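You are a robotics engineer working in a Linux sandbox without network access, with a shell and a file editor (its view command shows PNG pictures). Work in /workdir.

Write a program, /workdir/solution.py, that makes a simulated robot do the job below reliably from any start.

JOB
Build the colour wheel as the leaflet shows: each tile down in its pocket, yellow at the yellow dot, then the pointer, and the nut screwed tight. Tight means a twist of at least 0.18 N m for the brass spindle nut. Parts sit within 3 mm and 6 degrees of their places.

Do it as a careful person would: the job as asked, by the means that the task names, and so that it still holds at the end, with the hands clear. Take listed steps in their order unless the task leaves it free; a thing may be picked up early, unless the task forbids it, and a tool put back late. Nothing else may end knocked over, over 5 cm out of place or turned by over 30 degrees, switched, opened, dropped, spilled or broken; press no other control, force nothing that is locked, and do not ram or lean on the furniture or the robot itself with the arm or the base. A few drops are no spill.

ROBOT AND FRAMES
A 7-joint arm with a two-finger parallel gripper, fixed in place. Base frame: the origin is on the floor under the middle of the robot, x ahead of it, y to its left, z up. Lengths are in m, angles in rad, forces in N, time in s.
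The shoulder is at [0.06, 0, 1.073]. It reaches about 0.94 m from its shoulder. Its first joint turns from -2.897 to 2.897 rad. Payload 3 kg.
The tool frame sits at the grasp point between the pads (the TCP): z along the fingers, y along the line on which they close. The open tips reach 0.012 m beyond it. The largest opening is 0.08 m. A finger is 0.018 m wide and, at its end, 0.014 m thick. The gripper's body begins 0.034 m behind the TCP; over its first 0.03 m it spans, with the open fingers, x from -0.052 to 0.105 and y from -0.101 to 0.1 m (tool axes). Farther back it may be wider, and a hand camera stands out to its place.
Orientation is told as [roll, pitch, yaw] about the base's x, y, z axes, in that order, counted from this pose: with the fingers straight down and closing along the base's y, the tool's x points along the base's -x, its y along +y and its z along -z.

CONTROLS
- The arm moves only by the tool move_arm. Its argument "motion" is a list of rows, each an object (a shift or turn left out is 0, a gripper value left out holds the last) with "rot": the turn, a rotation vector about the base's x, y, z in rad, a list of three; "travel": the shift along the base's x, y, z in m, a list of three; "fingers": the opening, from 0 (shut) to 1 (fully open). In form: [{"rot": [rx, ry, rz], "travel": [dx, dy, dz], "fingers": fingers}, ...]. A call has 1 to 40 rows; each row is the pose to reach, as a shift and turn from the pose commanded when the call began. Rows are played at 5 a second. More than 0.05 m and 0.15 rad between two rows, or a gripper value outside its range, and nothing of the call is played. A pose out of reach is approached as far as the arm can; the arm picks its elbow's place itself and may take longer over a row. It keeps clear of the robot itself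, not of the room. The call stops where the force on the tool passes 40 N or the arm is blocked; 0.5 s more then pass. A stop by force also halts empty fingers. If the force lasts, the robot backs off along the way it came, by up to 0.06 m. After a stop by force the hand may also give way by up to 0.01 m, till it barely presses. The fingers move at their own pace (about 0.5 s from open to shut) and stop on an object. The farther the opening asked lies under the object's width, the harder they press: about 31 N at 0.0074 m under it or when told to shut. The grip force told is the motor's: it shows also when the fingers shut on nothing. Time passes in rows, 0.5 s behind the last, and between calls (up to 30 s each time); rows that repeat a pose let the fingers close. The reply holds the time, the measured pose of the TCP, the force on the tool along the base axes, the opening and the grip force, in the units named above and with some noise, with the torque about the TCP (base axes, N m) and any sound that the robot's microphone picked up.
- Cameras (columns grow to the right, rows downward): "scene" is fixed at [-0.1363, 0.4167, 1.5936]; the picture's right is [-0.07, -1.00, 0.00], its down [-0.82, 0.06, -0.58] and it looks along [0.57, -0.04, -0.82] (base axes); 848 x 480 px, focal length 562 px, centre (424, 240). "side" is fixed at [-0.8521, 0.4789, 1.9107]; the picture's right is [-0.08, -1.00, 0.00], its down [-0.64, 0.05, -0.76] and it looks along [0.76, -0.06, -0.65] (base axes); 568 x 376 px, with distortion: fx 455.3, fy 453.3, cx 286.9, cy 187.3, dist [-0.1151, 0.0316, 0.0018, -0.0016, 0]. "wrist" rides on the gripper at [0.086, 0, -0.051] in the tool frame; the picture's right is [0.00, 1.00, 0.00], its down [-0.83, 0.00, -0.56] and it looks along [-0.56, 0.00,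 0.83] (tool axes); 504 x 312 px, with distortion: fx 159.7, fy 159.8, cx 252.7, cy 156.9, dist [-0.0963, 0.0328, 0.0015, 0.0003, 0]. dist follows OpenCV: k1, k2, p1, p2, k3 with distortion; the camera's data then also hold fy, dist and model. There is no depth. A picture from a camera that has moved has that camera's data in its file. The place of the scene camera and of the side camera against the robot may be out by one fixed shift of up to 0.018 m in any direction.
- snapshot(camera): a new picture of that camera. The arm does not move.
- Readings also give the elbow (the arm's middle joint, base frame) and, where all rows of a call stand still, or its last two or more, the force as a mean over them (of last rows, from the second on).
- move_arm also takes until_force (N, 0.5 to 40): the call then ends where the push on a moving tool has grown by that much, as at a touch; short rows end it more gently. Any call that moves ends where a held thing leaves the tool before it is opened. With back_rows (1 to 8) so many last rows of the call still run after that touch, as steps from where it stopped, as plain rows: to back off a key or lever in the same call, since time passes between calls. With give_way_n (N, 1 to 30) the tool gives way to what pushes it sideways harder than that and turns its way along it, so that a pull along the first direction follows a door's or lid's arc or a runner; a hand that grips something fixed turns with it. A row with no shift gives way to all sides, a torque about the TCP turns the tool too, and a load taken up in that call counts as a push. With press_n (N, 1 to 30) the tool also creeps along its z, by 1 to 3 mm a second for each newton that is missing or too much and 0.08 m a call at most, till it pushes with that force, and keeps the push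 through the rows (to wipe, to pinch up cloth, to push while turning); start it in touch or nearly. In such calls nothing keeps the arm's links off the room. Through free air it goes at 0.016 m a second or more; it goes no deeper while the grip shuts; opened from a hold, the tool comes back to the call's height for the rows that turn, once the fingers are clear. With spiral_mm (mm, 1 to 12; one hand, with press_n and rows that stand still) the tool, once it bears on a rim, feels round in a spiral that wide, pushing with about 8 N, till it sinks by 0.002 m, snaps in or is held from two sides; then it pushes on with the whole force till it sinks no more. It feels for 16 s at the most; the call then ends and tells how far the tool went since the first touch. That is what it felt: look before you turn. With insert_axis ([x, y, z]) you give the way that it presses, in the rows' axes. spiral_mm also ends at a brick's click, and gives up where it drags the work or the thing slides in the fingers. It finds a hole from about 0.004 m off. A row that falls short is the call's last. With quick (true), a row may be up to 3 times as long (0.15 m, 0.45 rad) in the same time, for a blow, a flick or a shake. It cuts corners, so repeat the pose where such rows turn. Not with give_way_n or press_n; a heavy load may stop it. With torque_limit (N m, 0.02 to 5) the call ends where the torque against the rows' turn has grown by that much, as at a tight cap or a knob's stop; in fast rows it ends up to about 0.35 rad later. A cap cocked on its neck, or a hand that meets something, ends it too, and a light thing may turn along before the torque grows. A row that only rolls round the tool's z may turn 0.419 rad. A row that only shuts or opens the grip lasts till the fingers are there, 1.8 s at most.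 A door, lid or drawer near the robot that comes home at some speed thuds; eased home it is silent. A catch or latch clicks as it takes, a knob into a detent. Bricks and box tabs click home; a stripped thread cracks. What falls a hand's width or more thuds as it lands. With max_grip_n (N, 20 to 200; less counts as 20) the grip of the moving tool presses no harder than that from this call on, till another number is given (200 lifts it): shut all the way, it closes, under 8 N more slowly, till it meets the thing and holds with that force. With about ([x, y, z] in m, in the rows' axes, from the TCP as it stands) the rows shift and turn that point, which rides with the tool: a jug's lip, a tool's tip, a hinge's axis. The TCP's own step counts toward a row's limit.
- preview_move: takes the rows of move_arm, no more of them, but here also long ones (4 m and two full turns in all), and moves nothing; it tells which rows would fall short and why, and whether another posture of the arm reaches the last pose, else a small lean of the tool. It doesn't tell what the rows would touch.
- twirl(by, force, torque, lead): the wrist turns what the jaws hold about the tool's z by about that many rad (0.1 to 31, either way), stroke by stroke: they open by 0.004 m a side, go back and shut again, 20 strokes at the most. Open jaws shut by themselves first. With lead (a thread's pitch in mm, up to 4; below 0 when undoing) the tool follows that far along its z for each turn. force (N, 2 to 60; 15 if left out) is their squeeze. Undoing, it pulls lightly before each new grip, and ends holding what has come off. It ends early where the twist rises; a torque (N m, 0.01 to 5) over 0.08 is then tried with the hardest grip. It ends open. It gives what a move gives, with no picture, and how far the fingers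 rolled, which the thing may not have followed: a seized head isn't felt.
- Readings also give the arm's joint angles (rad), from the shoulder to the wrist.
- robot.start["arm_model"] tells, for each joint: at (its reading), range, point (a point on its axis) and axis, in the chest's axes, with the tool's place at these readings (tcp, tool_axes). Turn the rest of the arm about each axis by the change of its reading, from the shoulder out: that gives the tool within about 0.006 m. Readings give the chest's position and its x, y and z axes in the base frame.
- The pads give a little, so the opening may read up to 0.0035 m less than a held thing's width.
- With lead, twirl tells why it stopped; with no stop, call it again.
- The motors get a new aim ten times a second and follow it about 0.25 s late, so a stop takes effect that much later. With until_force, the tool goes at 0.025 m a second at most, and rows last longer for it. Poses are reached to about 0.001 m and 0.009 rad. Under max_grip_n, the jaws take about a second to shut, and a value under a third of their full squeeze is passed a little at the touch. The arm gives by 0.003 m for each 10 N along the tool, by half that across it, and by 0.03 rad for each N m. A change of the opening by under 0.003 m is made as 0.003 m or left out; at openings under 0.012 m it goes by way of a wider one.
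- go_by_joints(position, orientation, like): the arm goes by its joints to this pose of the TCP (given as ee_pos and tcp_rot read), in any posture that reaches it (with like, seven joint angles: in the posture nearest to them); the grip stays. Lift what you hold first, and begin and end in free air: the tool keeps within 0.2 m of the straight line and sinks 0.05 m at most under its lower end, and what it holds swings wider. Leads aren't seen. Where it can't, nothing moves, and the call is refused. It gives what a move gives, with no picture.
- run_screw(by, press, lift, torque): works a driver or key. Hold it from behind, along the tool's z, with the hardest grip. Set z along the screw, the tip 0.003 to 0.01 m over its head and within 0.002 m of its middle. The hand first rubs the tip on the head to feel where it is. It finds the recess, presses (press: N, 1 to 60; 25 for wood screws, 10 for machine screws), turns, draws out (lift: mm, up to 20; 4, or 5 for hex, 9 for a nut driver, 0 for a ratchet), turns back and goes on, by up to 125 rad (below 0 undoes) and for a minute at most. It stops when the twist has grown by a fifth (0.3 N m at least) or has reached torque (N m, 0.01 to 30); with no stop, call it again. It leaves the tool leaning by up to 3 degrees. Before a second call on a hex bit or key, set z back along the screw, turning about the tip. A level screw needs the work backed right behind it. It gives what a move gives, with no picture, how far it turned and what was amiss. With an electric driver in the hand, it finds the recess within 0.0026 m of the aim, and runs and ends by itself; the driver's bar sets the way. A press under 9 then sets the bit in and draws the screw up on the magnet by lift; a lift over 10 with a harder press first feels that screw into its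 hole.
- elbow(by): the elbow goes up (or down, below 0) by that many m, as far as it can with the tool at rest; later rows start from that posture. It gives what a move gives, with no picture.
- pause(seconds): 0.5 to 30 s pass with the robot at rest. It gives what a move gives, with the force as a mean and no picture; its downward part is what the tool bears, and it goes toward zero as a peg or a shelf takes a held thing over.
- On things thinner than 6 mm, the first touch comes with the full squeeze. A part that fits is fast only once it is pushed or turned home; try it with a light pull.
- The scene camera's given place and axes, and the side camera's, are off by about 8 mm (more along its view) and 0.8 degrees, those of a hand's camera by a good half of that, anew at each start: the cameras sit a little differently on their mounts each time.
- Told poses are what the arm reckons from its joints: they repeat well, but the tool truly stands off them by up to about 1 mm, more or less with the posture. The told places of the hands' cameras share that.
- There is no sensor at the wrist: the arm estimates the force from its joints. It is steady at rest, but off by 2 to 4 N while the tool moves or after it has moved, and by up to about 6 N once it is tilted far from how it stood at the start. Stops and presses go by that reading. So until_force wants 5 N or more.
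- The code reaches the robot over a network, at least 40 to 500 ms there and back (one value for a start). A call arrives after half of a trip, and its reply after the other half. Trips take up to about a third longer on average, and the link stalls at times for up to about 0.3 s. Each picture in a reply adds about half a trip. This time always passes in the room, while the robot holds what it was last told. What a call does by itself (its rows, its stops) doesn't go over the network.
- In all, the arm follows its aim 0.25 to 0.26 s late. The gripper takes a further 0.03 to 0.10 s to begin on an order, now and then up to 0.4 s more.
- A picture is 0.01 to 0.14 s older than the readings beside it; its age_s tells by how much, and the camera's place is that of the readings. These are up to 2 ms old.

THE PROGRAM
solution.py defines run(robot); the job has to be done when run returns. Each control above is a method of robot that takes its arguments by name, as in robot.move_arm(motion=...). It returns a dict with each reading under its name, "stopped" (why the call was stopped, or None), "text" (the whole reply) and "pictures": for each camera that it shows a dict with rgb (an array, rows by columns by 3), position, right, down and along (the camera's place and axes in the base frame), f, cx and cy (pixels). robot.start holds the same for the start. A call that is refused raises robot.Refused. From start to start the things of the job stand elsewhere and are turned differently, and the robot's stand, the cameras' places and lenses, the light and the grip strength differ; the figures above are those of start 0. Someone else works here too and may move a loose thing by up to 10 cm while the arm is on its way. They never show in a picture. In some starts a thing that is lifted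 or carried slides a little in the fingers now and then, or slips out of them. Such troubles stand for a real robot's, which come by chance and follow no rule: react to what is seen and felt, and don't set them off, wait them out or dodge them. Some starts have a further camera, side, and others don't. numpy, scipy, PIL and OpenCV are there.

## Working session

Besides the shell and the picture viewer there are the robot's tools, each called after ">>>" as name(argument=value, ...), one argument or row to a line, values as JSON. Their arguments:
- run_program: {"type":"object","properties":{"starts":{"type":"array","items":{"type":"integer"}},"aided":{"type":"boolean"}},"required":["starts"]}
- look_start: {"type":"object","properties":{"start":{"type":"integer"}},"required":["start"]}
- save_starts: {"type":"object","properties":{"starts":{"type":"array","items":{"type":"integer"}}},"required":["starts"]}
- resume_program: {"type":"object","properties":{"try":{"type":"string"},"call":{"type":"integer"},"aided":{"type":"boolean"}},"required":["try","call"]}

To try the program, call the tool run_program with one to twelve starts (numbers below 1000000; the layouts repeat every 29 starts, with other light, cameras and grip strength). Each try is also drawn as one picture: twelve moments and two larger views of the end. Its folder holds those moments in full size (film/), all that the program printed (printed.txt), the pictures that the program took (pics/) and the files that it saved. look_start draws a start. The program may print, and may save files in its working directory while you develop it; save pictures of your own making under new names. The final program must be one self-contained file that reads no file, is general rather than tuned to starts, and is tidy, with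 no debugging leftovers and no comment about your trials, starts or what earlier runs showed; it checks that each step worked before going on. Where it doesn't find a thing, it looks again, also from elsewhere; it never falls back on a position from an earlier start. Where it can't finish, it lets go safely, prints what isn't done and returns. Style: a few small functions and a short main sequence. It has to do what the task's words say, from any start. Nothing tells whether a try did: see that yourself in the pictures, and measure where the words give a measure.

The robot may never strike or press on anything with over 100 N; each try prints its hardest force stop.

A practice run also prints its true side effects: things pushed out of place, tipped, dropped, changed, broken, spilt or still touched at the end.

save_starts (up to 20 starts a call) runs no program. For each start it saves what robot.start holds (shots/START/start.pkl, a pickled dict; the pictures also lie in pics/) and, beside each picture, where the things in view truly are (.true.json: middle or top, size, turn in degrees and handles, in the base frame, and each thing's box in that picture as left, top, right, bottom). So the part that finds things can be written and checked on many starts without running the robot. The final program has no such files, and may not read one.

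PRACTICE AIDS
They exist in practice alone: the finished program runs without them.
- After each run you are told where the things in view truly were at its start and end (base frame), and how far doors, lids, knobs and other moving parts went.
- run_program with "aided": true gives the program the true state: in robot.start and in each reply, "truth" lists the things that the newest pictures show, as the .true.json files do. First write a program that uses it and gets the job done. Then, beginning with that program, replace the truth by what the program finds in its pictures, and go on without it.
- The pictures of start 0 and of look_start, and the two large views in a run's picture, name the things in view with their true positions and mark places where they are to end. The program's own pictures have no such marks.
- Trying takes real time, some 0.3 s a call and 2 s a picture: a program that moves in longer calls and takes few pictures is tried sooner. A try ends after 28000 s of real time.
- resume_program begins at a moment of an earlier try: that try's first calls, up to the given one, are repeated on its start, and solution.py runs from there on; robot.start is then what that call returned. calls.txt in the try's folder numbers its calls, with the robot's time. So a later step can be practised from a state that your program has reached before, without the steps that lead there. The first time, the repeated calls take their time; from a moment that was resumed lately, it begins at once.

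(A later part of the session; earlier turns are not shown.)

```bash
cd /workdir; cat src/f_work.py
```

```text
# ---------------------------------------------------------------- handling the parts

IN_HAND = [1.5 * MM, 0.6 * MM, 1.5 * MM, 0.001, 0.02, 0.08]  # the slack of a held part, in the tool frame
SEATED = [0.6 * MM, 0.6 * MM, 2 * MM, 0.04, 0.04, 0.03]
PROPPED = [frame(0, 0, 3 * MM, *lean) for lean in polygon(0.16, 6)]  # how a tile may miss its seat
MISFITS = {"pointer": [frame(yaw=yaw * DEG) for yaw in range(-60, 60, 5)],
           "nut": [frame(z=z * MM, yaw=yaw * DEG) for z in (0, 4, 8) for yaw in (0, 10, 20)]}
NUT_TORQUE, TIGHT = 0.31, 0.25  # N m: the twist that is aimed at, and the least reading that counts as tight
SQUARE_KNOB = 11.8 * MM  # the most that the fingers read on one
MAX_ATTEMPTS = 20


def is_home(bench, part, pose):
    miss, corners = inverse(bench.tray @ part.seat) @ pose, part.shape.corners()
    turn = wrap(heading(miss), 2 * np.pi / part.shape.symmetry)
    return (np.linalg.norm(miss[:3, 3]) < 2.3 * MM and (apply(miss, corners) - corners)[:, 2].max() < 3 * MM
            and (abs(turn) < 4 * DEG or part.shape.kind == "nut"))


def seen_at_seat(bench, part, views):
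    """The pose at which the pictures show a part in its seat or propped up on it, or None."""
    seat = bench.tray @ part.seat
    blockers = bench.blockers(seat, part) + [(TRAY_BODY, bench.tray)]
    fits = [fit(part.shape, seat, views, SEATED, blockers=blockers)]
    if fits[0][1] < 0.75:
        fits += [fit(part.shape, seat @ offset, views, 1.5 * np.array(SEATED), blockers=blockers)
                 for offset in MISFITS.get(part.shape.kind, PROPPED)]
    pose, agreement = max(fits, key=lambda fitted: fitted[1] + 0.12 * is_home(bench, part, fitted[0]))
    colour = body_colour(views, part.shape, pose)
    is_bare_wood = abs(colour[0] - WOOD_HUE) < 10 and colour[1] < 0.52
    if agreement > 0.58 and (part.shape.kind not in POCKETS or colour_error(part, colour) < 1 and not is_bare_wood):
        return pose


def seen_home(bench, part, views):
    pose = seen_at_seat(bench, part, views)
    return pose is not None and is_home(bench, part, pose)


def look_closely(arm, bench, part):
    """Looks for a lost part round the place where it was last known to be."""
    views = look_around(arm, bench, part.pose[:, 3])
    if distance(part.pose, bench.tray) < TRAY_RADIUS:
        track_tray(bench, views)
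        pose = seen_at_seat(bench, part, views)
        if pose is not None and part.shape.kind != "nut" and is_home(bench, part, pose):
            bench.seat(part)
        elif pose is not None and part.shape.kind in MISFITS:
            part.pose, part.lost = pose, False
    if part.lost:
        identify(bench, [views], part.pose, 0.14)
    if part.lost and len(part.sought) % 4 and (pose := find_askew(bench, part, views)) is not None:
        part.pose, part.lost = pose, False


def search(arm, bench, part):
    """Looks for a lost part close by, then over the whole bench. If that fails, another place is next."""
    is_placed = part.pose is not None
    part.sought.append(part.pose if is_placed else bench.tray)
    if is_placed:
        look_closely(arm, bench, part)
    if part.lost:
        aside = (len(part.sought) % 3 - 1) * 0.15 * unit(np.cross(UP, bench.tray[:3, 3] - SHOULDER))
        take_stock(bench, survey(arm, bench, bench.tray[:3, 3] + aside))
    if part.lost:
        count = len(part.sought)
        part.pose = bench.tray @ part.seat if count % 2 else part.sought[count // 2 - 1]
        raise Trouble(f"the {part.name} was not found")


def confirm_place(arm, bench, part):
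    """Measures the part under the hand again, since someone may have moved it."""
    expected, view = part.pose, arm.look()
    pose, agreement = refit(part.shape, expected, [view], LYING)
    part.lost = agreement < 0.75
    if part.lost:
        identify(bench, [[view]], expected, 0.14)
    if part.lost and agreement < 0.5:
        raise Trouble(f"the {part.name} is no longer where it was")
    if part.pose is expected:
        part.pose, part.lost = pose, False
    turn = wrap(heading(part.pose) - heading(expected), 2 * np.pi / part.shape.symmetry)
    part.pose = part.pose @ frame(yaw=heading(expected) + turn - heading(part.pose))
    if distance(part.pose, expected) > 5 * MM or abs(turn) > 10 * DEG and part.shape.kind != "nut":
        raise Trouble(f"the {part.name} has moved")


def check_knob(arm, bench, part):
    """Neighbours in colour differ in their knobs. A square one is the narrower, which tells of a mix-up."""
    twins = [other for other in bench.loose() if other.shape.kind == part.shape.kind and other.shape.flats]
    if twins and not part.shape.flats and arm.opening < SQUARE_KNOB:
        twin = min(twins, key=lambda other: colour_error(other, part.colour))
        part.pose, part.colour, part.lost, twin.pose, twin.colour, twin.lost = (
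            twin.pose, twin.colour, twin.lost, part.pose, part.colour, False)
        raise Trouble(f"what was taken for the {part.name} is the {twin.name}")


def pick(arm, bench, part, grasp):
    travel(arm, bench, raised(stance_of(part.pose @ grasp.tool()), PICK_HOVER), grasp.opening())
    if bench.lies_flat(part):
        confirm_place(arm, bench, part)
    part.lost, part.seated = True, False
    part.tried.append(grasp.yaw)
    for height in (30 * MM, 0):
        stance = raised(stance_of(part.pose @ grasp.tool(), arm.aim[5]), height)
        arm.move(stance, until_force=TOUCH)
        if not arm.arrived(stance):
            raise Trouble(f"the hand met something on its way down to the {part.name}")
    arm.grip(0)
    least, most = grasp.widths()
    if not least < arm.opening < most:
        raise Trouble(f"the fingers shut to {arm.opening / MM:.1f} mm, which is not the {part.name}")
    is_upright = bench.lies_flat(part) and grasp.pitch == 0
    if is_upright:
        check_knob(arm, bench, part)
    bench.held, bench.grip, part.lost = part, inverse(arm.tool) @ part.pose, False
    bench.grip[1, 3] = bench.jaws_middle + inverse(grasp.tool(shut=True))[1, 3]
    bench.grip_is_sure = is_upright and arm.opening < part.shape.grip_width + 1.2 * MM
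    arm.go(raised(arm.aim, PICK_HOVER), step=0.02)
    if arm.opening < EMPTY:
        raise Trouble(f"the {part.name} did not come along")


def measure_grip(arm, bench, view):
    """Measures how the held part sits in the fingers, since it may have slid."""
    pose, agreement = refit(bench.held.shape, arm.tool @ bench.grip, [view], IN_HAND,
                            blockers=[(TRAY_BODY, bench.tray)], pivot=arm.tool)
    if agreement < 0.5:
        bench.grip_is_sure = False
        return
    bench.grip = inverse(arm.tool) @ pose
    if bench.grip_is_sure:
        bench.jaws_middle += 0.3 * (bench.grip[1, 3] - bench.jaws_middle)


def draw_off(arm):
    arm.grip(arm.opening + RELEASE_GAP)
    arm.go(raised(arm.aim, PLACE_HOVER), step=0.02)


def let_go(arm, bench):
    part, bench.held = bench.held, None
    part.pose, part.lost = arm.tool @ bench.grip, True
    draw_off(arm)


def put_down(arm, bench):
    """Lays the held part on a free spot of the bench, from where it can be taken afresh."""
    part, grip, others = bench.held, release_grip(bench.held.shape, bench.grip), bench.others
    pose = free_spot(bench, grip, arm.tool, arm.opening)
    stance, is_flat = stance_of(pose @ inverse(grip)), grip is bench.grip
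    bench.others = np.r_[others, [pose[:3, 3]]]  # if this fails, the spot will not be chosen again
    travel(arm, bench, raised(stance, PICK_HOVER))
    arm.go(raised(stance, 35 * MM), step=0.02)
    arm.move(raised(stance, -3 * MM), step=3 * MM, until_force=TOUCH)
    if arm.stance[2] > stance[2] + 18 * MM:
        raise Trouble(f"the spot for the {part.name} is not free")
    let_go(arm, bench)
    bench.others, part.pose, part.lost = others, pose, not is_flat


def make_room(arm, bench, part):
    """Puts aside a neighbour that keeps a part from being picked up."""
    def gap(other):
        return np.linalg.norm(apply(other.pose, other.shape.edges[:, :3])[:, :2] - part.pose[:2, 3], axis=1).min()

    for other in lying_over(bench, part) or sorted(bench.lying(part), key=gap)[:4]:
        if gap(other) < 70 * MM and not lying_over(bench, other) and (grasp := any_grasp(bench, other)):
            part.lost = True
            pick(arm, bench, other, grasp)
            return put_down(arm, bench)
    raise Trouble(f"the {part.name} is out of reach")


def bring_to_seat(arm, bench):
    """Holds the part over its seat and returns the stance at which it would be home."""
    part = bench.held
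    travel(arm, bench, raised(stance_of(bench.tray @ part.seat @ inverse(bench.grip)), PLACE_HOVER))
    view = arm.look()
    measure_grip(arm, bench, view)
    track_tray(bench, [view], [(part.shape, arm.tool @ bench.grip)])
    if not fits_to_seat(bench):
        raise Trouble(f"the {part.name} has shifted in the fingers")
    stance = stance_of(bench.tray @ part.seat @ inverse(bench.grip), arm.aim[5])
    arm.go(raised(stance, PLACE_HOVER - 3 * MM))
    return stance


def ease_in(arm, stance, mouth):
    """Lowers the held part into a fit that begins `mouth` above the stance, feeling for it where it catches."""
    arm.go(raised(stance, mouth + 4 * MM), step=0.02)
    stages = [(height, 1.2 * MM) for height in np.arange(mouth - 3 * MM, 1 * MM, -4 * MM)] + [(-1 * MM, 3.5 * MM)]
    for height, allowed in stages:
        arm.move(raised(stance, height), step=2 * MM)
        if arm.stance[2] - arm.aim[2] > allowed:
            arm.play([arm.aim] * 5, press_n=8, spiral_mm=3)
            return


def insert(arm, bench):
    """Sets the held tile into its pocket, or the pointer onto the spindle."""
    part = bench.held
    mouth = TRAY_TOP - POCKET_FLOOR if part.shape.kind in POCKETS else SPINDLE_TOP - SPINDLE_SHOULDER
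    ease_in(arm, bring_to_seat(arm, bench), mouth)
    let_go(arm, bench)
    views = [arm.look()]
    track_tray(bench, views)
    if not seen_home(bench, part, views):
        raise Trouble(f"the {part.name} does not seem to sit right")
    bench.seat(part)


def twist(arm):
    """Takes hold of the nut, tries to turn it on and returns the torque with which it resists."""
    loose = arm.opening
    arm.grip(0)
    before = arm.reading["torque"][2]
    stopped = arm.play(arm.aim - np.outer(np.arange(1, 21), 0.01 * np.eye(6)[5]), torque_limit=NUT_TORQUE)
    torque = NUT_TORQUE if stopped and "torque" in stopped else arm.reading["torque"][2] - before
    arm.grip(loose)
    return torque


def tighten(arm, bench, nut, height):
    """Turns the nut between the fingers down the spindle till it is tight. The tool should then be at this height."""
    bench.held, nut.pose, nut.lost = None, bench.tray @ nut.seat, True
    for _ in range(6):
        stopped = arm.twirl(25, torque=NUT_TORQUE)
        arm.move(raised(arm.aim, min(0, height + 3 * MM - arm.aim[2])), until_force=TOUCH)
        if tight := twist(arm) > TIGHT and (stopped or twist(arm) > TIGHT):
            break
    draw_off(arm)
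    views = look_around(arm, bench, bench.tray[:, 3])
    track_tray(bench, views)
    if not (tight and seen_home(bench, nut, views)):
        raise Trouble("the nut has not gone home")
    bench.seat(nut)


def rework(arm, bench, nut):
    """Goes on with a nut that is on the spindle. One that keeps resisting is taken off again."""
    grasp = Grasp(nut.shape, 0, 0, 0, 16 * MM, 0)
    stance = polar_stance(bearing(nut.pose[:, 3]), radius(nut.pose[:, 3]), (nut.pose @ grasp.tool())[2, 3], 0, 0.8)
    nut.lost = True
    travel(arm, bench, raised(stance, PLACE_HOVER), grasp.opening())
    if arm.move(stance, until_force=TOUCH):
        raise Trouble("the hand met something on its way down to the nut")
    if len(nut.sought) % 3:
        tighten(arm, bench, nut, (bench.tray @ nut.seat @ grasp.tool())[2, 3])
    elif any(arm.twirl(-25) for _ in range(4)) and abs(arm.opening - nut.shape.grip_width) < 3 * MM:
        bench.held, bench.grip, bench.grip_is_sure, nut.lost = nut, inverse(grasp.tool()), False, False
        arm.go(raised(arm.aim, PLACE_HOVER), step=0.02)
    else:
        raise Trouble("the nut did not come off")


def screw_on(arm, bench):
    """Sets the held nut on the spindle and turns it tight."""
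    nut, stance = bench.held, bring_to_seat(arm, bench)
    ease_in(arm, raised(stance, THREAD_LENGTH), SPINDLE_TOP - nut.seat[2, 3] - THREAD_LENGTH)
    tighten(arm, bench, nut, stance[2])


def advance(arm, bench, part):
    """Takes a part one stage further toward its seat, from wherever it is."""
    if part.lost:
        return search(arm, bench, part)
    if bench.held is None and part.shape.kind == "nut" and distance(part.pose, bench.tray) < 4 * MM:
        return rework(arm, bench, part)
    if bench.held is None:
        grasp = bench.lies_flat(part) and direct_grasp(bench, part, part.pose) or any_grasp(bench, part)
        if grasp is None or lying_over(bench, part):
            return make_room(arm, bench, part)
        pick(arm, bench, part, grasp)
    if not fits_to_seat(bench):
        put_down(arm, bench)
    elif part.shape.kind == "nut":
        screw_on(arm, bench)
    else:
        insert(arm, bench)


def recover(arm, bench):
    """Gets the hand clear after a stage that failed."""
    if bench.held is not None and arm.opening < EMPTY:
        bench.held.pose, bench.held.lost, bench.held = bench.under(arm.tool @ bench.grip), True, None
    if arm.aim[2] < bench.height + 0.12:
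        if bench.held is None and arm.reading["finger_force"] > 5:
            arm.grip(arm.opening + RELEASE_GAP)
        arm.move(raised(arm.aim, bench.height + 0.125 - arm.aim[2]), step=0.02)


def next_part(bench):
    """The most pressing part that is not seated, or None. Strays come first, then the steps in their order."""
    def rank(part):
        if part.pose is None:
            return 2, part.step, np.inf
        urgency = 0 if part is bench.held else 1 if bench.is_stray(part) and part.attempts < 8 else 2
        return urgency, part.step, part.attempts // 4, not bench.is_stray(part), radius(part.pose[:, 3])

    return min((part for part in bench.parts if not part.seated), key=rank, default=None)


def inspect(arm, bench):
    """Looks the wheel over and marks what is not home after all."""
    views = look_around(arm, bench, bench.tray[:, 3])
    track_tray(bench, views)
    for part in bench.parts:
        if part.seated and not seen_home(bench, part, views):
            print(f"the {part.name} does not seem to sit right")
            part.seated, part.lost = False, True


def build(arm, bench):
    """Seats the parts. Before the pointer covers the tiles, and after any trouble since, they are looked over."""
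    in_doubt = True
    while part := next_part(bench):
        if part.attempts >= MAX_ATTEMPTS:
            raise Trouble(f"the {part.name} could not be put in its place")
        part.attempts += 1
        try:
            if in_doubt and part.shape.kind not in POCKETS and bench.held is None and not part.lost:
                inspect(arm, bench)
                in_doubt = False
            else:
                in_doubt |= part.shape.kind in POCKETS
                advance(arm, bench, part)
        except Trouble as trouble:
            print(f"{trouble}; trying again")
            in_doubt = True
            recover(arm, bench)


def withdraw(arm, bench):
    """Lays down what is still held and takes the hand clear."""
    try:
        if bench.held is not None:
            put_down(arm, bench)
        arm.go(raised(arm.aim, max(0, bench.height + 0.2 - arm.aim[2])))
    except Trouble as trouble:
        print(trouble)


def run(robot):
    arm, bench = Arm(robot), Bench()
    try:
        explore(arm, bench)
        build(arm, bench)
    except Trouble as trouble:
        print(f"Stopping: {trouble}")
    withdraw(arm, bench)
    left = [part.name for part in bench.parts if not part.seated]
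    print("Not done: " + ", ".join(left) if left else "The colour wheel is built and the nut is tight.")
```

>>> run_program(
  starts=[34,35,36,37],
)

```text
start 34: the program ran to its end; ended at 1177 s after 515 calls; force stops 0; side effects: none; picture: runs/024_start34/film.png
truly, at the start (base frame, m): yellow ring tile middle [0.546, 0.119, 0.754], turned -115.0 degrees; amber ring tile middle [0.616, 0.015, 0.754], turned -88.0 degrees; orange ring tile middle [0.44, 0.114, 0.754], turned 45.0 degrees; vermilion ring tile middle [0.549, 0.036, 0.754], turned -95.0 degrees; red ring tile middle [0.79, 0.135, 0.754], turned 57.0 degrees; magenta ring tile middle [0.468, 0.028, 0.754], turned -156.0 degrees; violet ring tile middle [0.657, 0.322, 0.754], turned 95.0 degrees; indigo ring tile middle [0.383, 0.044, 0.754], turned -4.0 degrees; blue ring tile middle [0.638, 0.126, 0.754], turned -110.0 degrees; teal ring tile middle [0.433, 0.218, 0.754], turned 69.0 degrees; green ring tile middle [0.491, 0.313, 0.754], turned 179.0 degrees; lime ring tile middle [0.641, 0.217, 0.754], turned 158.0 degrees; yellow kite tile middle [0.496, -0.326, 0.754], turned 10.0 degrees; orange triangle tile middle [0.59, -0.48, 0.754], turned -109.0 degrees; red kite tile middle [0.583, -0.338, 0.754], turned -82.0 degrees; violet triangle tile middle [0.39, -0.439, 0.754], turned 82.0 degrees
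truly, at the end (base frame, m): yellow ring tile middle [0.611, -0.15, 0.776], turned -91.0 degrees; amber ring tile middle [0.597, -0.196, 0.776], turned -121.0 degrees; orange ring tile middle [0.563, -0.229, 0.776], turned -151.0 degrees; vermilion ring tile middle [0.517, -0.241, 0.776], turned 179.0 degrees; red ring tile middle [0.471, -0.228, 0.776], turned 149.0 degrees; magenta ring tile middle [0.438, -0.194, 0.776], turned 119.0 degrees; violet ring tile middle [0.426, -0.149, 0.776], turned 90.0 degrees; indigo ring tile middle [0.439, -0.102, 0.776], turned 59.0 degrees; blue ring tile middle [0.474, -0.069, 0.776], turned 30.0 degrees; teal ring tile middle [0.52, -0.058, 0.776], turned -1.0 degrees; green ring tile middle [0.566, -0.071, 0.776], turned -31.0 degrees; lime ring tile middle [0.599, -0.104, 0.776], turned -61.0 degrees; yellow kite tile middle [0.554, -0.15, 0.776], turned -91.0 degrees; orange triangle tile middle [0.545, -0.195, 0.776], turned -150.0 degrees; red kite tile middle [0.5, -0.18, 0.776], turned 149.0 degrees; violet triangle tile middle [0.465, -0.148, 0.776], turned 89.0 degrees
the red kite tile has moved; trying again
the arm did not get there (the held thing left the tool); trying again
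the arm did not get there (the held thing left the tool); trying again
The colour wheel is built and the nut is tight.

start 35: the program ran to its end; ended at 732 s after 340 calls; force stops 0; side effects: none; picture: runs/024_start35/film.png
truly, at the start (base frame, m): yellow ring tile middle [0.307, 0.501, 0.754], turned 43.0 degrees; amber ring tile middle [0.489, 0.518, 0.754], turned 119.0 degrees; orange ring tile middle [0.269, 0.443, 0.754], turned -36.0 degrees; vermilion ring tile middle [0.442, 0.473, 0.754], turned -46.0 degrees; red ring tile middle [0.346, 0.75, 0.754], turned 33.0 degrees; magenta ring tile middle [0.358, 0.45, 0.754], turned -43.0 degrees; violet ring tile middle [0.271, 0.65, 0.754], turned -157.0 degrees; indigo ring tile middle [0.335, 0.376, 0.754], turned -40.0 degrees; blue ring tile middle [0.481, 0.74, 0.754], turned -166.0 degrees; teal ring tile middle [0.204, 0.592, 0.754], turned -112.0 degrees; green ring tile middle [0.176, 0.506, 0.754], turned 112.0 degrees; lime ring tile middle [0.397, 0.599, 0.754], turned -21.0 degrees; yellow kite tile middle [0.665, 0.178, 0.754], turned -50.0 degrees; orange triangle tile middle [0.778, 0.106, 0.754], turned -59.0 degrees; red kite tile middle [0.758, 0.231, 0.754], turned -31.0 degrees; violet triangle tile middle [0.691, -0.027, 0.754], turned -169.0 degrees
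truly, at the end (base frame, m): yellow ring tile middle [0.307, 0.501, 0.754], turned 43.0 degrees; amber ring tile middle [0.487, 0.517, 0.754], turned 140.0 degrees; orange ring tile middle [0.633, 0.308, 0.776], turned -105.0 degrees; vermilion ring tile middle [0.442, 0.473, 0.754], turned -46.0 degrees; red ring tile middle [0.569, 0.243, 0.776], turned -165.0 degrees; magenta ring tile middle [0.358, 0.45, 0.754], turned -43.0 degrees; violet ring tile middle [0.479, 0.268, 0.776], turned 135.0 degrees; indigo ring tile middle [0.335, 0.376, 0.754], turned -40.0 degrees; blue ring tile middle [0.456, 0.356, 0.776], turned 75.0 degrees; teal ring tile middle [0.204, 0.592, 0.754], turned -112.0 degrees; green ring tile middle [0.52, 0.421, 0.776], turned 15.0 degrees; lime ring tile middle [0.397, 0.599, 0.754], turned -21.0 degrees; yellow kite tile middle [0.57, 0.357, 0.776], turned -45.0 degrees; orange triangle tile middle [0.596, 0.318, 0.776], turned -105.0 degrees; red kite tile middle [0.554, 0.298, 0.776], turned -164.0 degrees; violet triangle tile middle [0.507, 0.294, 0.776], turned 135.0 degrees
the arm did not get there (the held thing left the tool); trying again
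what was taken for the yellow ring tile is the amber ring tile; trying again
the yellow ring tile is out of reach; trying again
the yellow ring tile is out of reach; trying again
the yellow ring tile is out of reach; trying again
the yellow ring tile is out of reach; trying again
the yellow ring tile is out of reach; trying again
the yellow ring tile is out of reach; trying again
the yellow ring tile is out of reach; trying again
the yellow ring tile is out of reach; trying again
the yellow ring tile is out of reach; trying again
the yellow ring tile is out of reach; trying again
the yellow ring tile is out of reach; trying again
the yellow ring tile is out of reach; trying again
the yellow ring tile is out of reach; trying again
the yellow ring tile is out of reach; trying again
the yellow ring tile is out of reach; trying again
the yellow ring tile is out of reach; trying again
the yellow ring tile is out of reach; trying again
the yellow ring tile is out of reach; trying again
Stopping: the yellow ring tile could not be put in its place
Not done: yellow ring tile, amber ring tile, vermilion ring tile, magenta ring tile, indigo ring tile, teal ring tile, lime ring tile, pointer, nut

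start 36: the program ran to its end; ended at 1485 s after 678 calls; force stops 0; side effects: none; picture: runs/024_start36/film.png
truly, at the start (base frame, m): yellow ring tile middle [0.227, 0.604, 0.754], turned -35.0 degrees; amber ring tile middle [0.401, 0.756, 0.754], turned -133.0 degrees; orange ring tile middle [0.158, 0.565, 0.754], turned -6.0 degrees; vermilion ring tile middle [0.343, 0.661, 0.754], turned 45.0 degrees; red ring tile middle [0.246, 0.763, 0.754], turned -23.0 degrees; magenta ring tile middle [0.314, 0.574, 0.754], turned -43.0 degrees; violet ring tile middle [0.186, 0.838, 0.754], turned -43.0 degrees; indigo ring tile middle [0.219, 0.514, 0.754], turned -41.0 degrees; blue ring tile middle [0.344, 0.799, 0.754], turned 143.0 degrees; teal ring tile middle [0.202, 0.687, 0.754], turned 46.0 degrees; green ring tile middle [0.095, 0.692, 0.754], turned 96.0 degrees; lime ring tile middle [0.271, 0.646, 0.754], turned -45.0 degrees; yellow kite tile middle [0.574, 0.305, 0.754], turned -54.0 degrees; orange triangle tile middle [0.731, 0.28, 0.754], turned -38.0 degrees; red kite tile middle [0.644, 0.349, 0.754], turned -117.0 degrees; violet triangle tile middle [0.552, 0.126, 0.754], turned -59.0 degrees
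truly, at the end (base frame, m): yellow ring tile middle [0.503, 0.496, 0.776], turned -47.0 degrees; amber ring tile middle [0.525, 0.454, 0.776], turned -77.0 degrees; orange ring tile middle [0.524, 0.406, 0.776], turned -107.0 degrees; vermilion ring tile middle [0.498, 0.365, 0.776], turned -137.0 degrees; red ring tile middle [0.457, 0.343, 0.776], turned -167.0 degrees; magenta ring tile middle [0.409, 0.345, 0.776], turned 163.0 degrees; violet ring tile middle [0.369, 0.37, 0.776], turned 133.0 degrees; indigo ring tile middle [0.346, 0.412, 0.776], turned 103.0 degrees; blue ring tile middle [0.348, 0.46, 0.776], turned 73.0 degrees; teal ring tile middle [0.373, 0.501, 0.776], turned 43.0 degrees; green ring tile middle [0.416, 0.522, 0.776], turned 13.0 degrees; lime ring tile middle [0.463, 0.521, 0.776], turned -17.0 degrees; yellow kite tile middle [0.463, 0.457, 0.776], turned -47.0 degrees; orange triangle tile middle [0.486, 0.417, 0.776], turned -107.0 degrees; red kite tile middle [0.445, 0.398, 0.776], turned -167.0 degrees; violet triangle tile middle [0.398, 0.397, 0.776], turned 133.0 degrees
the blue kite tile has moved; trying again
the arm did not get there (the held thing left the tool); trying again
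the arm did not get there (out of reach); trying again
the yellow kite tile has shifted in the fingers; trying again
the arm did not get there (the held thing left the tool); trying again
the arm did not get there (the held thing left the tool); trying again
the arm did not get there (stopped in row 4: the held thing left the tool; the commanded pose is now the measured one); trying again
the arm did not get there (the held thing left the tool); trying again
the pointer does not seem to sit right; trying again
The colour wheel is built and the nut is tight.

start 37: the program ran to its end; ended at 1340 s after 582 calls; force stops 0; side effects: none; picture: runs/024_start37/film.png
truly, at the start (base frame, m): yellow ring tile middle [0.233, 0.585, 0.754], turned -53.0 degrees; amber ring tile middle [0.415, 0.605, 0.754], turned -45.0 degrees; orange ring tile middle [0.187, 0.517, 0.754], turned -57.0 degrees; vermilion ring tile middle [0.382, 0.545, 0.754], turned -129.0 degrees; red ring tile middle [0.287, 0.788, 0.754], turned 49.0 degrees; magenta ring tile middle [0.32, 0.501, 0.754], turned -50.0 degrees; violet ring tile middle [0.211, 0.715, 0.754], turned -126.0 degrees; indigo ring tile middle [0.259, 0.438, 0.754], turned 103.0 degrees; blue ring tile middle [0.391, 0.71, 0.754], turned 72.0 degrees; teal ring tile middle [0.16, 0.648, 0.754], turned -90.0 degrees; green ring tile middle [0.046, 0.609, 0.754], turned 41.0 degrees; lime ring tile middle [0.275, 0.645, 0.754], turned -24.0 degrees; yellow kite tile middle [0.566, 0.235, 0.754], turned 169.0 degrees; orange triangle tile middle [0.707, 0.213, 0.754], turned -57.0 degrees; red kite tile middle [0.637, 0.31, 0.754], turned -54.0 degrees; violet triangle tile middle [0.623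, 0.061, 0.754], turned -37.0 degrees
truly, at the end (base frame, m): yellow ring tile middle [0.538, 0.464, 0.776], turned -46.0 degrees; amber ring tile middle [0.562, 0.422, 0.776], turned -75.0 degrees; orange ring tile middle [0.562, 0.374, 0.776], turned -105.0 degrees; vermilion ring tile middle [0.538, 0.333, 0.776], turned -135.0 degrees; red ring tile middle [0.496, 0.31, 0.776], turned -165.0 degrees; magenta ring tile middle [0.448, 0.31, 0.776], turned 165.0 degrees; violet ring tile middle [0.408, 0.334, 0.776], turned 135.0 degrees; indigo ring tile middle [0.384, 0.375, 0.776], turned 105.0 degrees; blue ring tile middle [0.385, 0.423, 0.776], turned 75.0 degrees; teal ring tile middle [0.409, 0.464, 0.776], turned 45.0 degrees; green ring tile middle [0.45, 0.487, 0.776], turned 15.0 degrees; lime ring tile middle [0.498, 0.487, 0.776], turned -16.0 degrees; yellow kite tile middle [0.498, 0.424, 0.776], turned -45.0 degrees; orange triangle tile middle [0.524, 0.385, 0.776], turned -105.0 degrees; red kite tile middle [0.482, 0.364, 0.776], turned -166.0 degrees; violet triangle tile middle [0.436, 0.361, 0.776], turned 135.0 degrees
the arm did not get there (the held thing left the tool); trying again
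the arm did not get there (the held thing left the tool); trying again
the arm did not get there (the held thing left the tool); trying again
the arm did not get there (stopped in row 4: the held thing left the tool; the commanded pose is now the measured one); trying again
the arm did not get there (the held thing left the tool); trying again
The colour wheel is built and the nut is tight.
```

```bash
cd /workdir; cat src/a_geometry.py src/b_vision.py
```

```text
"""Builds the colour wheel: kites, triangles, ring tiles, then the pointer and the nut.

Things are found by matching their outlines in the pictures and are then measured by fitting
their edges. Poses are 4x4 matrices. A stance is the tool's [x, y, z, roll, pitch, yaw], with
the yaw unwrapped so that it also tells how far the wrist is wound.
"""
import itertools
from dataclasses import dataclass, field

import cv2
import numpy as np
from scipy.ndimage import binary_erosion, gaussian_filter, label
from scipy.optimize import linear_sum_assignment
from scipy.spatial import Delaunay, cKDTree
from scipy.spatial.transform import Rotation

MM = 0.001
DEG = np.pi / 180
UP = np.array([0.0, 0.0, 1.0])
BENCH_HEIGHT = 0.74  # a first guess only: the hand camera measures it


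class Trouble(Exception):
    """A step did not work out."""


# ---------------------------------------------------------------- geometry

def frame(x=0.0, y=0.0, z=0.0, roll=0.0, pitch=0.0, yaw=0.0):
    pose = np.eye(4)
    pose[:3, :3] = Rotation.from_euler("xyz", [roll, pitch, yaw]).as_matrix()
    pose[:3, 3] = x, y, z
    return pose


def apply(pose, points):
    return points @ pose[:3, :3].T + pose[:3, 3]


def inverse(pose):
    return np.linalg.inv(pose)


def heading(pose):
    return np.arctan2(pose[1, 0], pose[0, 0])


def tilt(pose):
    return np.arccos(np.clip(pose[2, 2], -1, 1))


def wrap(angle, period=2 * np.pi):
    return (angle + period / 2) % period - period / 2


def distance(a, b):
    """The horizontal distance between two poses."""
    return np.linalg.norm(a[:2, 3] - b[:2, 3])


def unit(vectors):
    return vectors / (np.linalg.norm(vectors, axis=-1, keepdims=True) + 1e-12)


def turned(outline, angle):
    return outline @ frame(yaw=angle)[:2, :2].T


def polygon(radius, sides=24, phase=0.0):
    angles = phase + np.arange(sides) * 2 * np.pi / sides
    return radius * np.c_[np.cos(angles), np.sin(angles)]


def mirrored(*corners_mm):
    """The anticlockwise outline whose left half has these corners."""
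    half = np.array(corners_mm, float) * MM
    return np.r_[half * [1, -1], half[::-1][half[::-1, 1] > 0]]


def side_lines(outline):
    """Outward normals and offsets of the sides of an anticlockwise outline."""
    along = np.roll(outline, -1, 0) - outline
    normals = unit(np.c_[along[:, 1], -along[:, 0]])
    return normals, (normals * outline).sum(1)


def inset(outline, margin):
    normals, offsets = side_lines(outline)
    return np.array([np.linalg.solve(normals[[i - 1, i]], offsets[[i - 1, i]] - margin)
                     for i in range(len(outline))])


def rim(outline, z, rise=0.0, wall=False, spacing=2 * MM):
    """Edge samples round an outline: rows of point, face normal, face height and wall flag.

    The face runs `rise` up from the edge. A wall is a pocket's side: it looks inward and is dark.
    """
    rows = []
    for start, end, normal in zip(outline, np.roll(outline, -1, 0), side_lines(outline)[0]):
        count = max(1, int(np.linalg.norm(end - start) / spacing) - 1)
        for share in np.arange(1, count + 1) / (count + 1):
            rows.append([*(start + share * (end - start)), z, *(-normal if wall else normal), 0, rise, wall])
    return np.array(rows)


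class Prism:
    """An upright convex solid."""

    def __init__(self, outline, low, high):
        self.outline, self.low, self.high = outline, low, high
        normals, offsets = side_lines(outline)
        self.normals = np.r_[np.c_[normals, np.zeros(len(outline))], [UP, -UP]]
        self.offsets = np.r_[offsets, high, -low]
        self.corners = np.array([[x, y, z] for x, y in outline for z in (low, high)])

    def edges(self):
        height = self.high - self.low
        return np.r_[rim(self.outline, self.high, -height), rim(self.outline, self.low, height)]

    def hides(self, points, eye, margin=-0.05 * MM):
        """Which lines of sight from the points to the eye pass through the solid."""
        room = self.offsets + margin - points @ self.normals.T
        rate = (eye - points) @ self.normals.T + 1e-12
        enter = np.where(rate < 0, room / rate, 0).max(1)
        leave = np.where(rate > 0, room / rate, 1).min(1)
        return np.maximum(enter, 0) < leave


# ---------------------------------------------------------------- the kit

TILE_TOP, KNOB_TOP, TILE_PLAY = 12 * MM, 27.8 * MM, 0.7 * MM
TRAY_RADIUS, TRAY_TOP, POCKET_FLOOR = 120.7 * MM, 29.2 * MM, 22.2 * MM
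SPINDLE_SHOULDER, SPINDLE_TOP = 53.6 * MM, 81 * MM
HUB_TOP, NUT_TOP, THREAD_LENGTH, THREAD_PITCH_MM = 16.6 * MM, 15.6 * MM, 7.3 * MM, 1.25

# Each pocket as it lies along the tray's x axis, and how far out its tile's knob stands.
POCKETS = {"kite": (mirrored((9.4, 13.4), (18.3, 28.8), (62.6, 3.2)), 30.3 * MM),
           "triangle": (mirrored((36.9, 45.6), (43.0, 45.6), (69.4, 0)), 48.5 * MM),
           "ring": (mirrored((72.4, 17.9), (109.0, 27.7), (112.1, 9.7)), 93.3 * MM)}

# Colour: its hue, and its place on the wheel in degrees anticlockwise from the yellow dot.
COLOURS = {"yellow": (56, 0), "lime": (81, 30), "green": (131, 60), "teal": (181, 90),
           "blue": (216, 120), "indigo": (243, 150), "violet": (277, 180), "magenta": (326, 210),
           "red": (359, 240), "vermilion": (8, 270), "orange": (22, 300), "amber": (38, 330)}
BRASS_HUE, WOOD_HUE = 40, 35
PRIMARIES, SECONDARIES = ("yellow", "red", "blue"), ("orange", "violet", "green")
TERTIARIES = ("amber", "vermilion", "magenta", "indigo", "teal", "lime")


@dataclass(eq=False)
class Shape:
    """A kind of thing, with its origin on the bench under its knob or hole."""
    kind: str
    solids: list
    edges: np.ndarray
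    key: np.ndarray  # the edge samples at one height by which it is recognised from above
    symmetry: int = 1
    flats: int = 0  # the faces of what the fingers hold; 0 if that is round
    grip_width: float = 0.0
    grip_height: float = KNOB_TOP

    def corners(self):
        return np.vstack([solid.corners for solid in self.solids])


def tile_shape(kind, square_knob=False):
    pocket, knob_radius = POCKETS[kind]
    body = Prism(inset(pocket, TILE_PLAY) - [knob_radius, 0], 1.7 * MM, TILE_TOP)
    knob = Prism(polygon(8.4 * MM, 4, 45 * DEG) if square_knob else polygon(6.7 * MM, 16), TILE_TOP, KNOB_TOP)
    return Shape(kind, [body, knob], np.r_[body.edges(), knob.edges()], rim(body.outline, TILE_TOP),
                 flats=4 if square_knob else 0, grip_width=(11.4 if square_knob else 12.7) * MM,
                 grip_height=(29 if kind == "kite" else 27) * MM)  # over a kite the hand has to clear the spindle


def pointer_shape():
    hub = Prism(polygon(10.9 * MM), 0, HUB_TOP)
    arm = mirrored((9.5, 5.9), (40, 5.9), (54.6, 0))
    arms = [Prism(turned(arm, k * 120 * DEG), 0.8 * MM, 3 * MM) for k in range(3)]
    key = np.vstack([rim(a.outline, a.high) for a in arms])
    key = key[np.hypot(key[:, 0], key[:, 1]) > 14 * MM]
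    edges = np.vstack([hub.edges(), key, rim(polygon(4.3 * MM, 12), HUB_TOP)])
    return Shape("pointer", [hub, *arms], edges, key, 3, 0, 20.5 * MM, 18 * MM)


def nut_shape():
    body = Prism(polygon(15.05 * MM, 12, 15 * DEG), 4.7 * MM, NUT_TOP)
    hole = rim(polygon(4.1 * MM, 12), NUT_TOP)
    return Shape("nut", [body], np.r_[body.edges(), hole], np.r_[rim(body.outline, NUT_TOP), hole],
                 12, 12, 28.4 * MM, 17 * MM)


def tray_shape(open_pockets):
    """The tray with the walls of the given pockets, each a kind and an angle."""
    depth, outer = TRAY_TOP - POCKET_FLOOR, rim(polygon(TRAY_RADIUS, 120), TRAY_TOP, spacing=4 * MM)
    edges = [outer]
    for kind, angle in open_pockets:
        outline = turned(POCKETS[kind][0], angle)
        edges += [rim(outline, TRAY_TOP, -depth, True, 4 * MM), rim(outline, POCKET_FLOOR, depth, True, 4 * MM)]
    if not open_pockets:  # only its tiles show how a full tray is turned
        ring = inset(POCKETS["ring"][0], TILE_PLAY)
        edges += [rim(turned(ring, k * 30 * DEG), POCKET_FLOOR + TILE_TOP, spacing=6 * MM) for k in range(12)]
    edges = np.vstack(edges)
    spindle = [Prism(polygon(6.5 * MM, 12), TRAY_TOP, SPINDLE_SHOULDER),
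               Prism(polygon(4 * MM, 12), SPINDLE_SHOULDER, SPINDLE_TOP)]
    return Shape("tray", spindle, edges, edges[edges[:, 2] == TRAY_TOP], 3)


@dataclass(eq=False)
class Part:
    name: str
    shape: Shape
    seat: np.ndarray  # where it belongs, in the tray's frame
    step: int  # the step of the leaflet that adds it
    hue: float = None
    pose: np.ndarray = None  # where it was last seen or felt
    lost: bool = True  # whether it has to be looked for
    seated: bool = False
    colour: np.ndarray = None  # as it was last seen
    attempts: int = 0
    sought: list = field(default_factory=list)  # the poses round which it was looked for
    tried: list = field(default_factory=list)  # the yaws of the grasps that were tried on it


def parts_list():
    """All parts, in the leaflet's order."""
    groups = [("kite", PRIMARIES), ("triangle", SECONDARIES),
              ("ring", PRIMARIES + SECONDARIES), ("ring", TERTIARIES)]
    parts = []
    for step, (kind, colours) in enumerate(groups):
        shape = tile_shape(kind, colours == TERTIARIES)
        for colour in colours:
            hue, angle = COLOURS[colour]
            seat = frame(yaw=angle * DEG) @ frame(POCKETS[kind][1], 0, POCKET_FLOOR)
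            parts.append(Part(f"{colour} {kind} tile", shape, seat, step, hue))
    return parts + [Part("pointer", pointer_shape(), frame(z=SPINDLE_SHOULDER), 4),
                    Part("nut", nut_shape(), frame(z=SPINDLE_SHOULDER + HUB_TOP), 5, BRASS_HUE)]


# ---------------------------------------------------------------- pictures

GAMMA = 2.2  # edges are located in linear light, where blur does not shift them
LOW_THING = 45 * MM  # the hand's body passes over things that are lower than this


class View:
    """One picture with its camera. `mount` corrects the told pose of that camera."""

    def __init__(self, picture, mount=np.eye(4), tool=None, opening=0.0):
        self.rgb, self.tool = picture["rgb"], tool
        self.focus = np.array([picture["f"], picture.get("fy", picture["f"])])
        self.centre = np.array([picture["cx"], picture["cy"]])
        self.lens = np.asarray(picture.get("dist", np.zeros(5)), float)
        self.told = np.eye(4)
        axes = np.c_[picture["right"], picture["down"], picture["along"]]
        self.told[:3, :3], self.told[:3, 3] = Rotation.from_matrix(axes).as_matrix(), picture["position"]
        self.remount(mount)
        self.smooth = cv2.GaussianBlur(cv2.cvtColor(self.rgb.astype(np.float32), cv2.COLOR_RGB2YCrCb), (0, 0), 0.5)
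        self.light = cv2.GaussianBlur((self.rgb.astype(np.float32) / 255) ** GAMMA, (0, 0), 0.5)
        self.opening = opening

    def remount(self, mount):
        self.mount, self.pose = mount, self.told @ mount
        self.eye = self.pose[:3, 3]
        self.unblocked = None

    def project(self, points):
        local = (points - self.eye) @ self.pose[:3, :3]
        depth = np.maximum(local[..., 2], 1e-4)
        x, y = np.clip(local[..., 0] / depth, -2.5, 2.5), np.clip(local[..., 1] / depth, -2.5, 2.5)
        k1, k2, p1, p2, k3 = self.lens
        r2 = x * x + y * y
        gain = 1 + r2 * (k1 + r2 * (k2 + r2 * k3))
        return self.centre + self.focus * np.stack([x * gain + 2 * p1 * x * y + p2 * (r2 + 2 * x * x),
                                                    y * gain + 2 * p2 * x * y + p1 * (r2 + 2 * y * y)], -1)

    def shows(self, pixels):
        """Which pixels lie in the picture and beside the fingers."""
        if self.unblocked is None:
            self.unblocked = np.pad(np.ones(np.subtract(self.rgb.shape[:2], 8), np.uint8), 4)
            for piece in [] if self.tool is None else finger_pieces(self.opening):
                hull = cv2.convexHull(self.project(apply(self.tool, piece)).round().astype(np.int32))
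                cv2.fillConvexPoly(self.unblocked, hull, 0)
            self.unblocked = cv2.erode(self.unblocked, np.ones((5, 5), np.uint8))
        index = np.clip(pixels.round().astype(int), 0, np.array(self.rgb.shape[1::-1]) - 1)
        return self.unblocked[index[..., 1], index[..., 0]] > 0


def finger_pieces(opening):
    """The corners of convex pieces that cover the hand, in the tool frame."""
    cuts = [(12, 9, 0, 14), (-8, 9, 0, 16), (-26, 11, 5, 27), (-40, 11, 0, 28)]  # z, half x, inner and outer y
    yield np.array(list(itertools.product((-24, 24), (-102, 102), (-33, -50)))) * MM
    for side, pair in itertools.product((-1, 1), zip(cuts, cuts[1:])):
        yield np.array([[x * MM, side * (opening / 2 + y * MM), z * MM]
                        for z, half, inner, outer in pair for x in (-half, half) for y in (inner, outer)])


def sample(image, pixels, method=cv2.INTER_LINEAR):
    pixels = pixels.astype(np.float32)
    return cv2.remap(image, pixels[..., 0], pixels[..., 1], method, borderMode=cv2.BORDER_REPLICATE)


def in_sight(view, shape, pose, points, blockers=()):
    """Which of a thing's points are hidden neither by itself, the fingers nor the blockers."""
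    world = apply(pose, points)
    clear = view.shows(view.project(world))
    for solid in shape.solids:
        clear &= ~solid.hides(points, apply(inverse(pose), view.eye))
    for other, other_pose in blockers:
        local = inverse(other_pose)
        for solid in other.solids:
            clear &= ~solid.hides(apply(local, world), apply(local, view.eye), 0.8 * MM)
    return clear


def find_edges(view, shape, pose, reach, blockers):
    """For the visible edge samples: their points, image normals, the picture's edges and their weights."""
    edges = shape.edges[in_sight(view, shape, pose, shape.edges[:, :3], blockers)]
    points, faces, rise, wall = edges[:, :3], edges[:, 3:6], edges[:, 6], edges[:, 7] > 0
    pixels = view.project(apply(pose, points))
    along = unit(view.project(apply(pose, points + 0.1 * MM * np.cross(UP, faces))) - pixels)
    normals = np.c_[-along[:, 1], along[:, 0]]
    width = ((view.project(apply(pose, points + rise[:, None] * UP)) - pixels) * normals).sum(1)
    facing = ((apply(inverse(pose), view.eye) - points) * faces).sum(1) > 0
    thin = facing & (abs(width) < np.where(wall, 2.5, 3))
    keep = np.where(wall, facing & ~thin, ~(thin & (rise < 0)))
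    if not keep.any():
        return points[keep], normals[keep], pixels[keep], width[keep]
    # The two edges of a thin dark side blur into one, which lies nearer to the one with more contrast.
    beyond = np.c_[width + 2 * np.sign(width), -2 * np.sign(width)]
    top, ground = sample(view.light, pixels[:, None] + beyond[..., None] * normals[:, None]).transpose(1, 0, 2)
    share = np.clip((top * (top - ground)).sum(1) / (((top - ground) ** 2).sum(1) + 1e-4), 0, 1)
    points = points + np.outer(thin * share * rise, UP)
    points, along, normals, width, wall = (a[keep] for a in (points, along, normals, width, wall))
    pixels = view.project(apply(pose, points))
    steps = np.arange(-reach - 1, reach + 1.01, 0.25)
    across = pixels[:, None] + steps[:, None] * normals[:, None]
    profile = sum(sample(view.light, across + k * along[:, None], cv2.INTER_CUBIC) for k in (-0.8, 0, 0.8)) / 3
    gain = 255 / GAMMA * (abs(profile.mean(1, keepdims=True)) + 0.005) ** (1 / GAMMA - 1)
    slope, steps = gain * (profile[:, 4:] - profile[:, :-4]), steps[3:-3]
    strength = np.where(wall[:, None], -slope.mean(2) * np.sign(width)[:, None], np.sqrt((slope ** 2).mean(2)))
    before, middle, after = strength[:, :-2], strength[:, 1:-1], strength[:, 2:]
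    score = ((middle >= before) & (middle > after)) * middle * np.exp(-0.5 * (steps / reach) ** 2)
    best = np.arange(len(points)), score.argmax(1)
    bend = np.minimum(before[best] - 2 * middle[best] + after[best], -1e-6)
    offset = steps[best[1]] + np.clip(0.125 * (before[best] - after[best]) / bend, -0.25, 0.25)
    return points, normals, pixels + offset[:, None] * normals, np.clip((score[best] - 2.5) / 6, 0, 1)


def fit(shape, pose, views, slack, reaches=(3, 2, 1.5, 1.2), blockers=(), pivot=None, mount_slack=None):
    """Moves a shape till its edges lie on the pictures' edges. Returns the pose and the share that agrees.

    `slack` is how far the pose may plausibly be off, as x, y, z, roll, pitch, yaw in its own frame
    or in that of `pivot`. With `mount_slack`, the camera's mount is fitted too and the views are corrected.
    """
    pivot = pose if pivot is None else pivot
    local, mount = inverse(pivot) @ pose, views[0].mount
    slack = np.r_[slack, np.zeros(6) if mount_slack is None else mount_slack]
    free, change = np.flatnonzero(slack), np.zeros(12)

    def misses(trial):
        moved = pivot @ frame(*trial[:6]) @ local
        if mount_slack is not None:
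            remounted = mount @ frame(*trial[6:])
            for view in views:
                view.remount(remounted)
        return np.concatenate([((view.project(apply(moved, points)) - edge) * normals).sum(1)
                               for view, (points, normals, edge, _) in zip(views, seen)])

    for reach in reaches:
        seen = [find_edges(view, shape, pivot @ frame(*change[:6]) @ local, reach, blockers) for view in views]
        found = np.concatenate([s[3] for s in seen])
        if np.count_nonzero(found) < 12:
            return pose, 0.0
        slopes = np.array([misses(change + 1e-5 * np.eye(12)[i]) for i in free]).T
        miss, step = misses(change), np.zeros(len(free))
        slopes = (slopes - miss[:, None]) / 1e-5
        for scale in reach * np.array([1, 0.6, 0.4, 0.3, 0.25, 0.25]):
            weights = found / (1 + ((miss + slopes @ step) / scale) ** 2) / (2 * scale) ** 2
            step = -np.linalg.solve((slopes.T * weights) @ slopes + np.diag(slack[free] ** -2.0),
                                    (slopes.T * weights) @ miss + change[free] / slack[free] ** 2)
        change[free] += step
        miss = misses(change)
    return pivot @ frame(*change[:6]) @ local, np.average((found > 0) & (abs(miss) < 0.6), weights=1 + found)


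def refit(shape, pose, views, slack, **options):
    """Fits a shape that should be at a pose, and prefers the nearest edges unless farther ones agree better."""
    near, far = (fit(shape, pose, views, slack, reaches, **options) for reaches in ((2, 1.5, 1.2), (5, 3, 2, 1.5, 1.2)))
    return far if far[1] > near[1] + 0.05 else near


def square_grid(plane, half, cell, z=0.0):
    """Points on a square round a frame's z axis; rows run along its y and columns along its x."""
    x, y = np.meshgrid(*[np.arange(-half, half + cell / 2, cell)] * 2)
    return apply(plane, np.dstack([x, y, np.full_like(x, z)]))


def edge_directions(views, grid):
    """The pictures' edges as they would lie on the grid, each as a vector at twice its angle."""
    total, weight = 0, 1e-6
    for view in views:
        pixels = view.project(grid)
        image = cv2.GaussianBlur(sample(view.smooth, pixels), (0, 0), 0.7)
        slope = cv2.Sobel(image, -1, 1, 0) + 1j * cv2.Sobel(image, -1, 0, 1)
        doubled = (slope ** 2).sum(2)
        sight = view.eye - grid
        worth = view.shows(pixels) * (sight[..., 2] / (sight ** 2).sum(2)) ** 3
        total, weight = total + worth * doubled / (abs(doubled) + 30 ** 2), weight + worth
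    return total / weight


def match(shape, views, plane, half, cell=2 * MM, count=1, step=7.5 * DEG):
    """The `count` poses at which a shape standing on a plane best matches the edges, with their scores."""
    size = int(np.hypot(*shape.key[:, :2].T).max() / cell) + 2
    field = edge_directions(views, square_grid(plane, half + size * cell, cell, shape.key[0, 2]))
    parts = [np.ascontiguousarray(p, np.float32) for p in (field.real, field.imag)]
    best = best_yaw = 0
    for yaw in np.arange(0, 2 * np.pi / shape.symmetry - 1e-6, step):
        cells = (turned(shape.key[:, :2], yaw) / cell).round().astype(int) + size
        kernel = np.zeros((2 * size + 1, 2 * size + 1), complex)
        np.add.at(kernel, (cells[:, 1], cells[:, 0]), ((shape.key[:, 3] + 1j * shape.key[:, 4]) * np.exp(1j * yaw)) ** 2)
        score = (cv2.filter2D(parts[0], -1, kernel.real) + cv2.filter2D(parts[1], -1, kernel.imag)) / len(cells)
        best_yaw, best = np.where(score > best, yaw, best_yaw), np.maximum(score, best)
    best, best_yaw, found = best[size:-size, size:-size].copy(), best_yaw[size:-size, size:-size], []
    for _ in range(count):
        row, column = map(int, np.unravel_index(best.argmax(), best.shape))
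        found.append((plane @ frame(column * cell - half, row * cell - half, yaw=best_yaw[row, column]), best[row, column]))
        cv2.circle(best, (column, row), int(22 * MM / cell), 0, -1)
    return found


def colour_at(views, shape, pose, points):
    """Hue, saturation and value of some points of a thing, from the views with the least glare."""
    colours = []
    for view in views:
        clear = points[in_sight(view, shape, pose, points)]
        if len(clear) >= 4:
            colours.append(np.median(sample(view.rgb, view.project(apply(pose, clear))[None])[0], 0))
    if not colours:
        return np.zeros(3)
    colours.sort(key=lambda rgb: rgb.min() / (rgb.max() + 1))
    rgb = np.median(colours[:(len(colours) + 1) // 2], 0)
    return cv2.cvtColor(np.float32([[rgb / 255]]), cv2.COLOR_RGB2HSV)[0, 0].astype(float)


def body_colour(views, shape, pose):
    body = shape.solids[0]
    faces = [rim(inset(body.outline, 3 * MM), z)[:, :3] for z in (body.low, body.high)]
    return colour_at(views, shape, pose, np.vstack(faces))


def silhouette(view, shape, pose):
    """A mask of the pixels that a thing covers."""
    mask = np.zeros(view.rgb.shape[:2], np.uint8)
    for solid in shape.solids:
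        hull = cv2.convexHull((16 * view.project(apply(pose, solid.corners))).astype(np.int32))
        cv2.fillConvexPoly(mask, hull, 1, shift=4)
    return mask


def stereo(first, second, bench, cell=2.5 * MM):
    """Points that stand above the bench, from two pictures taken at one height."""
    base = second.eye - first.eye
    grid = square_grid(frame(*first.eye[:2], bench, yaw=np.arctan2(base[1], base[0])), 0.7, cell)
    pixels = [view.project(grid) for view in (first, second)]
    shown = [view.shows(p).astype(np.uint8) for view, p in zip((first, second), pixels)]
    left, right = [np.pad(sample(view.rgb, p) * s[..., None], ((0, 0), (128, 32), (0, 0)))
                   for view, p, s in zip((first, second), pixels, shown)]
    matcher = cv2.StereoSGBM_create(-32, 160, 5, P1=300, P2=2400, disp12MaxDiff=1, uniquenessRatio=15,
                                    speckleWindowSize=30, speckleRange=2, mode=cv2.STEREO_SGBM_MODE_HH)
    shift = matcher.compute(left, right)[:, 128:-32] / 16
    inner = [cv2.erode(s, np.ones((7, 7), np.uint8), borderValue=0) > 0 for s in shown]
    rows, columns = np.nonzero(inner[0] & (shift > 1))
    shift = shift[rows, columns]
    share = (shift * cell / (np.linalg.norm(base) + shift * cell))[:, None]
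    points = grid[rows, columns] * (1 - share) + first.eye * share
    return points[inner[1][rows, np.maximum(columns - shift.round().astype(int), 0)] & (points[:, 2] > bench + 20 * MM)]


def standing_things(rows_of_views, bench):
    """The points above the bench on which several pairs of pictures agree."""
    clouds = [stereo(*pair, bench) for views in rows_of_views for pair in zip(views, views[1:])]
    points = np.vstack(clouds)
    votes = sum(np.isfinite(cKDTree(cloud).query(points, distance_upper_bound=5 * MM)[0]) for cloud in clouds)
    return points[votes >= np.where(points[:, 2] > bench + LOW_THING, 2, 3)]


def shell(points, bench, cell=6 * MM):
    """Points on the top and the sides of the solid that the given points and all below them form."""
    if not len(points):
        return points
    origin = np.r_[np.floor(points[:, :2].min(0) / cell) * cell, bench]
    index = ((points - origin) / cell).round().astype(int)
    counts = np.zeros(index.max(0) + 1)
    np.add.at(counts, tuple(index.T), 1)
    clusters = label(counts >= 2, np.ones((3, 3, 3)))[0]
    counts *= (clusters > 0) & (np.bincount(clusters.ravel())[clusters] >= 80)  # small clusters are mismatches
    solid = np.cumsum(counts[..., ::-1], 2)[..., ::-1] >= 4
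    return origin + cell * np.argwhere(solid & ~binary_erosion(solid) & (np.arange(solid.shape[2]) * cell > 20 * MM))
```

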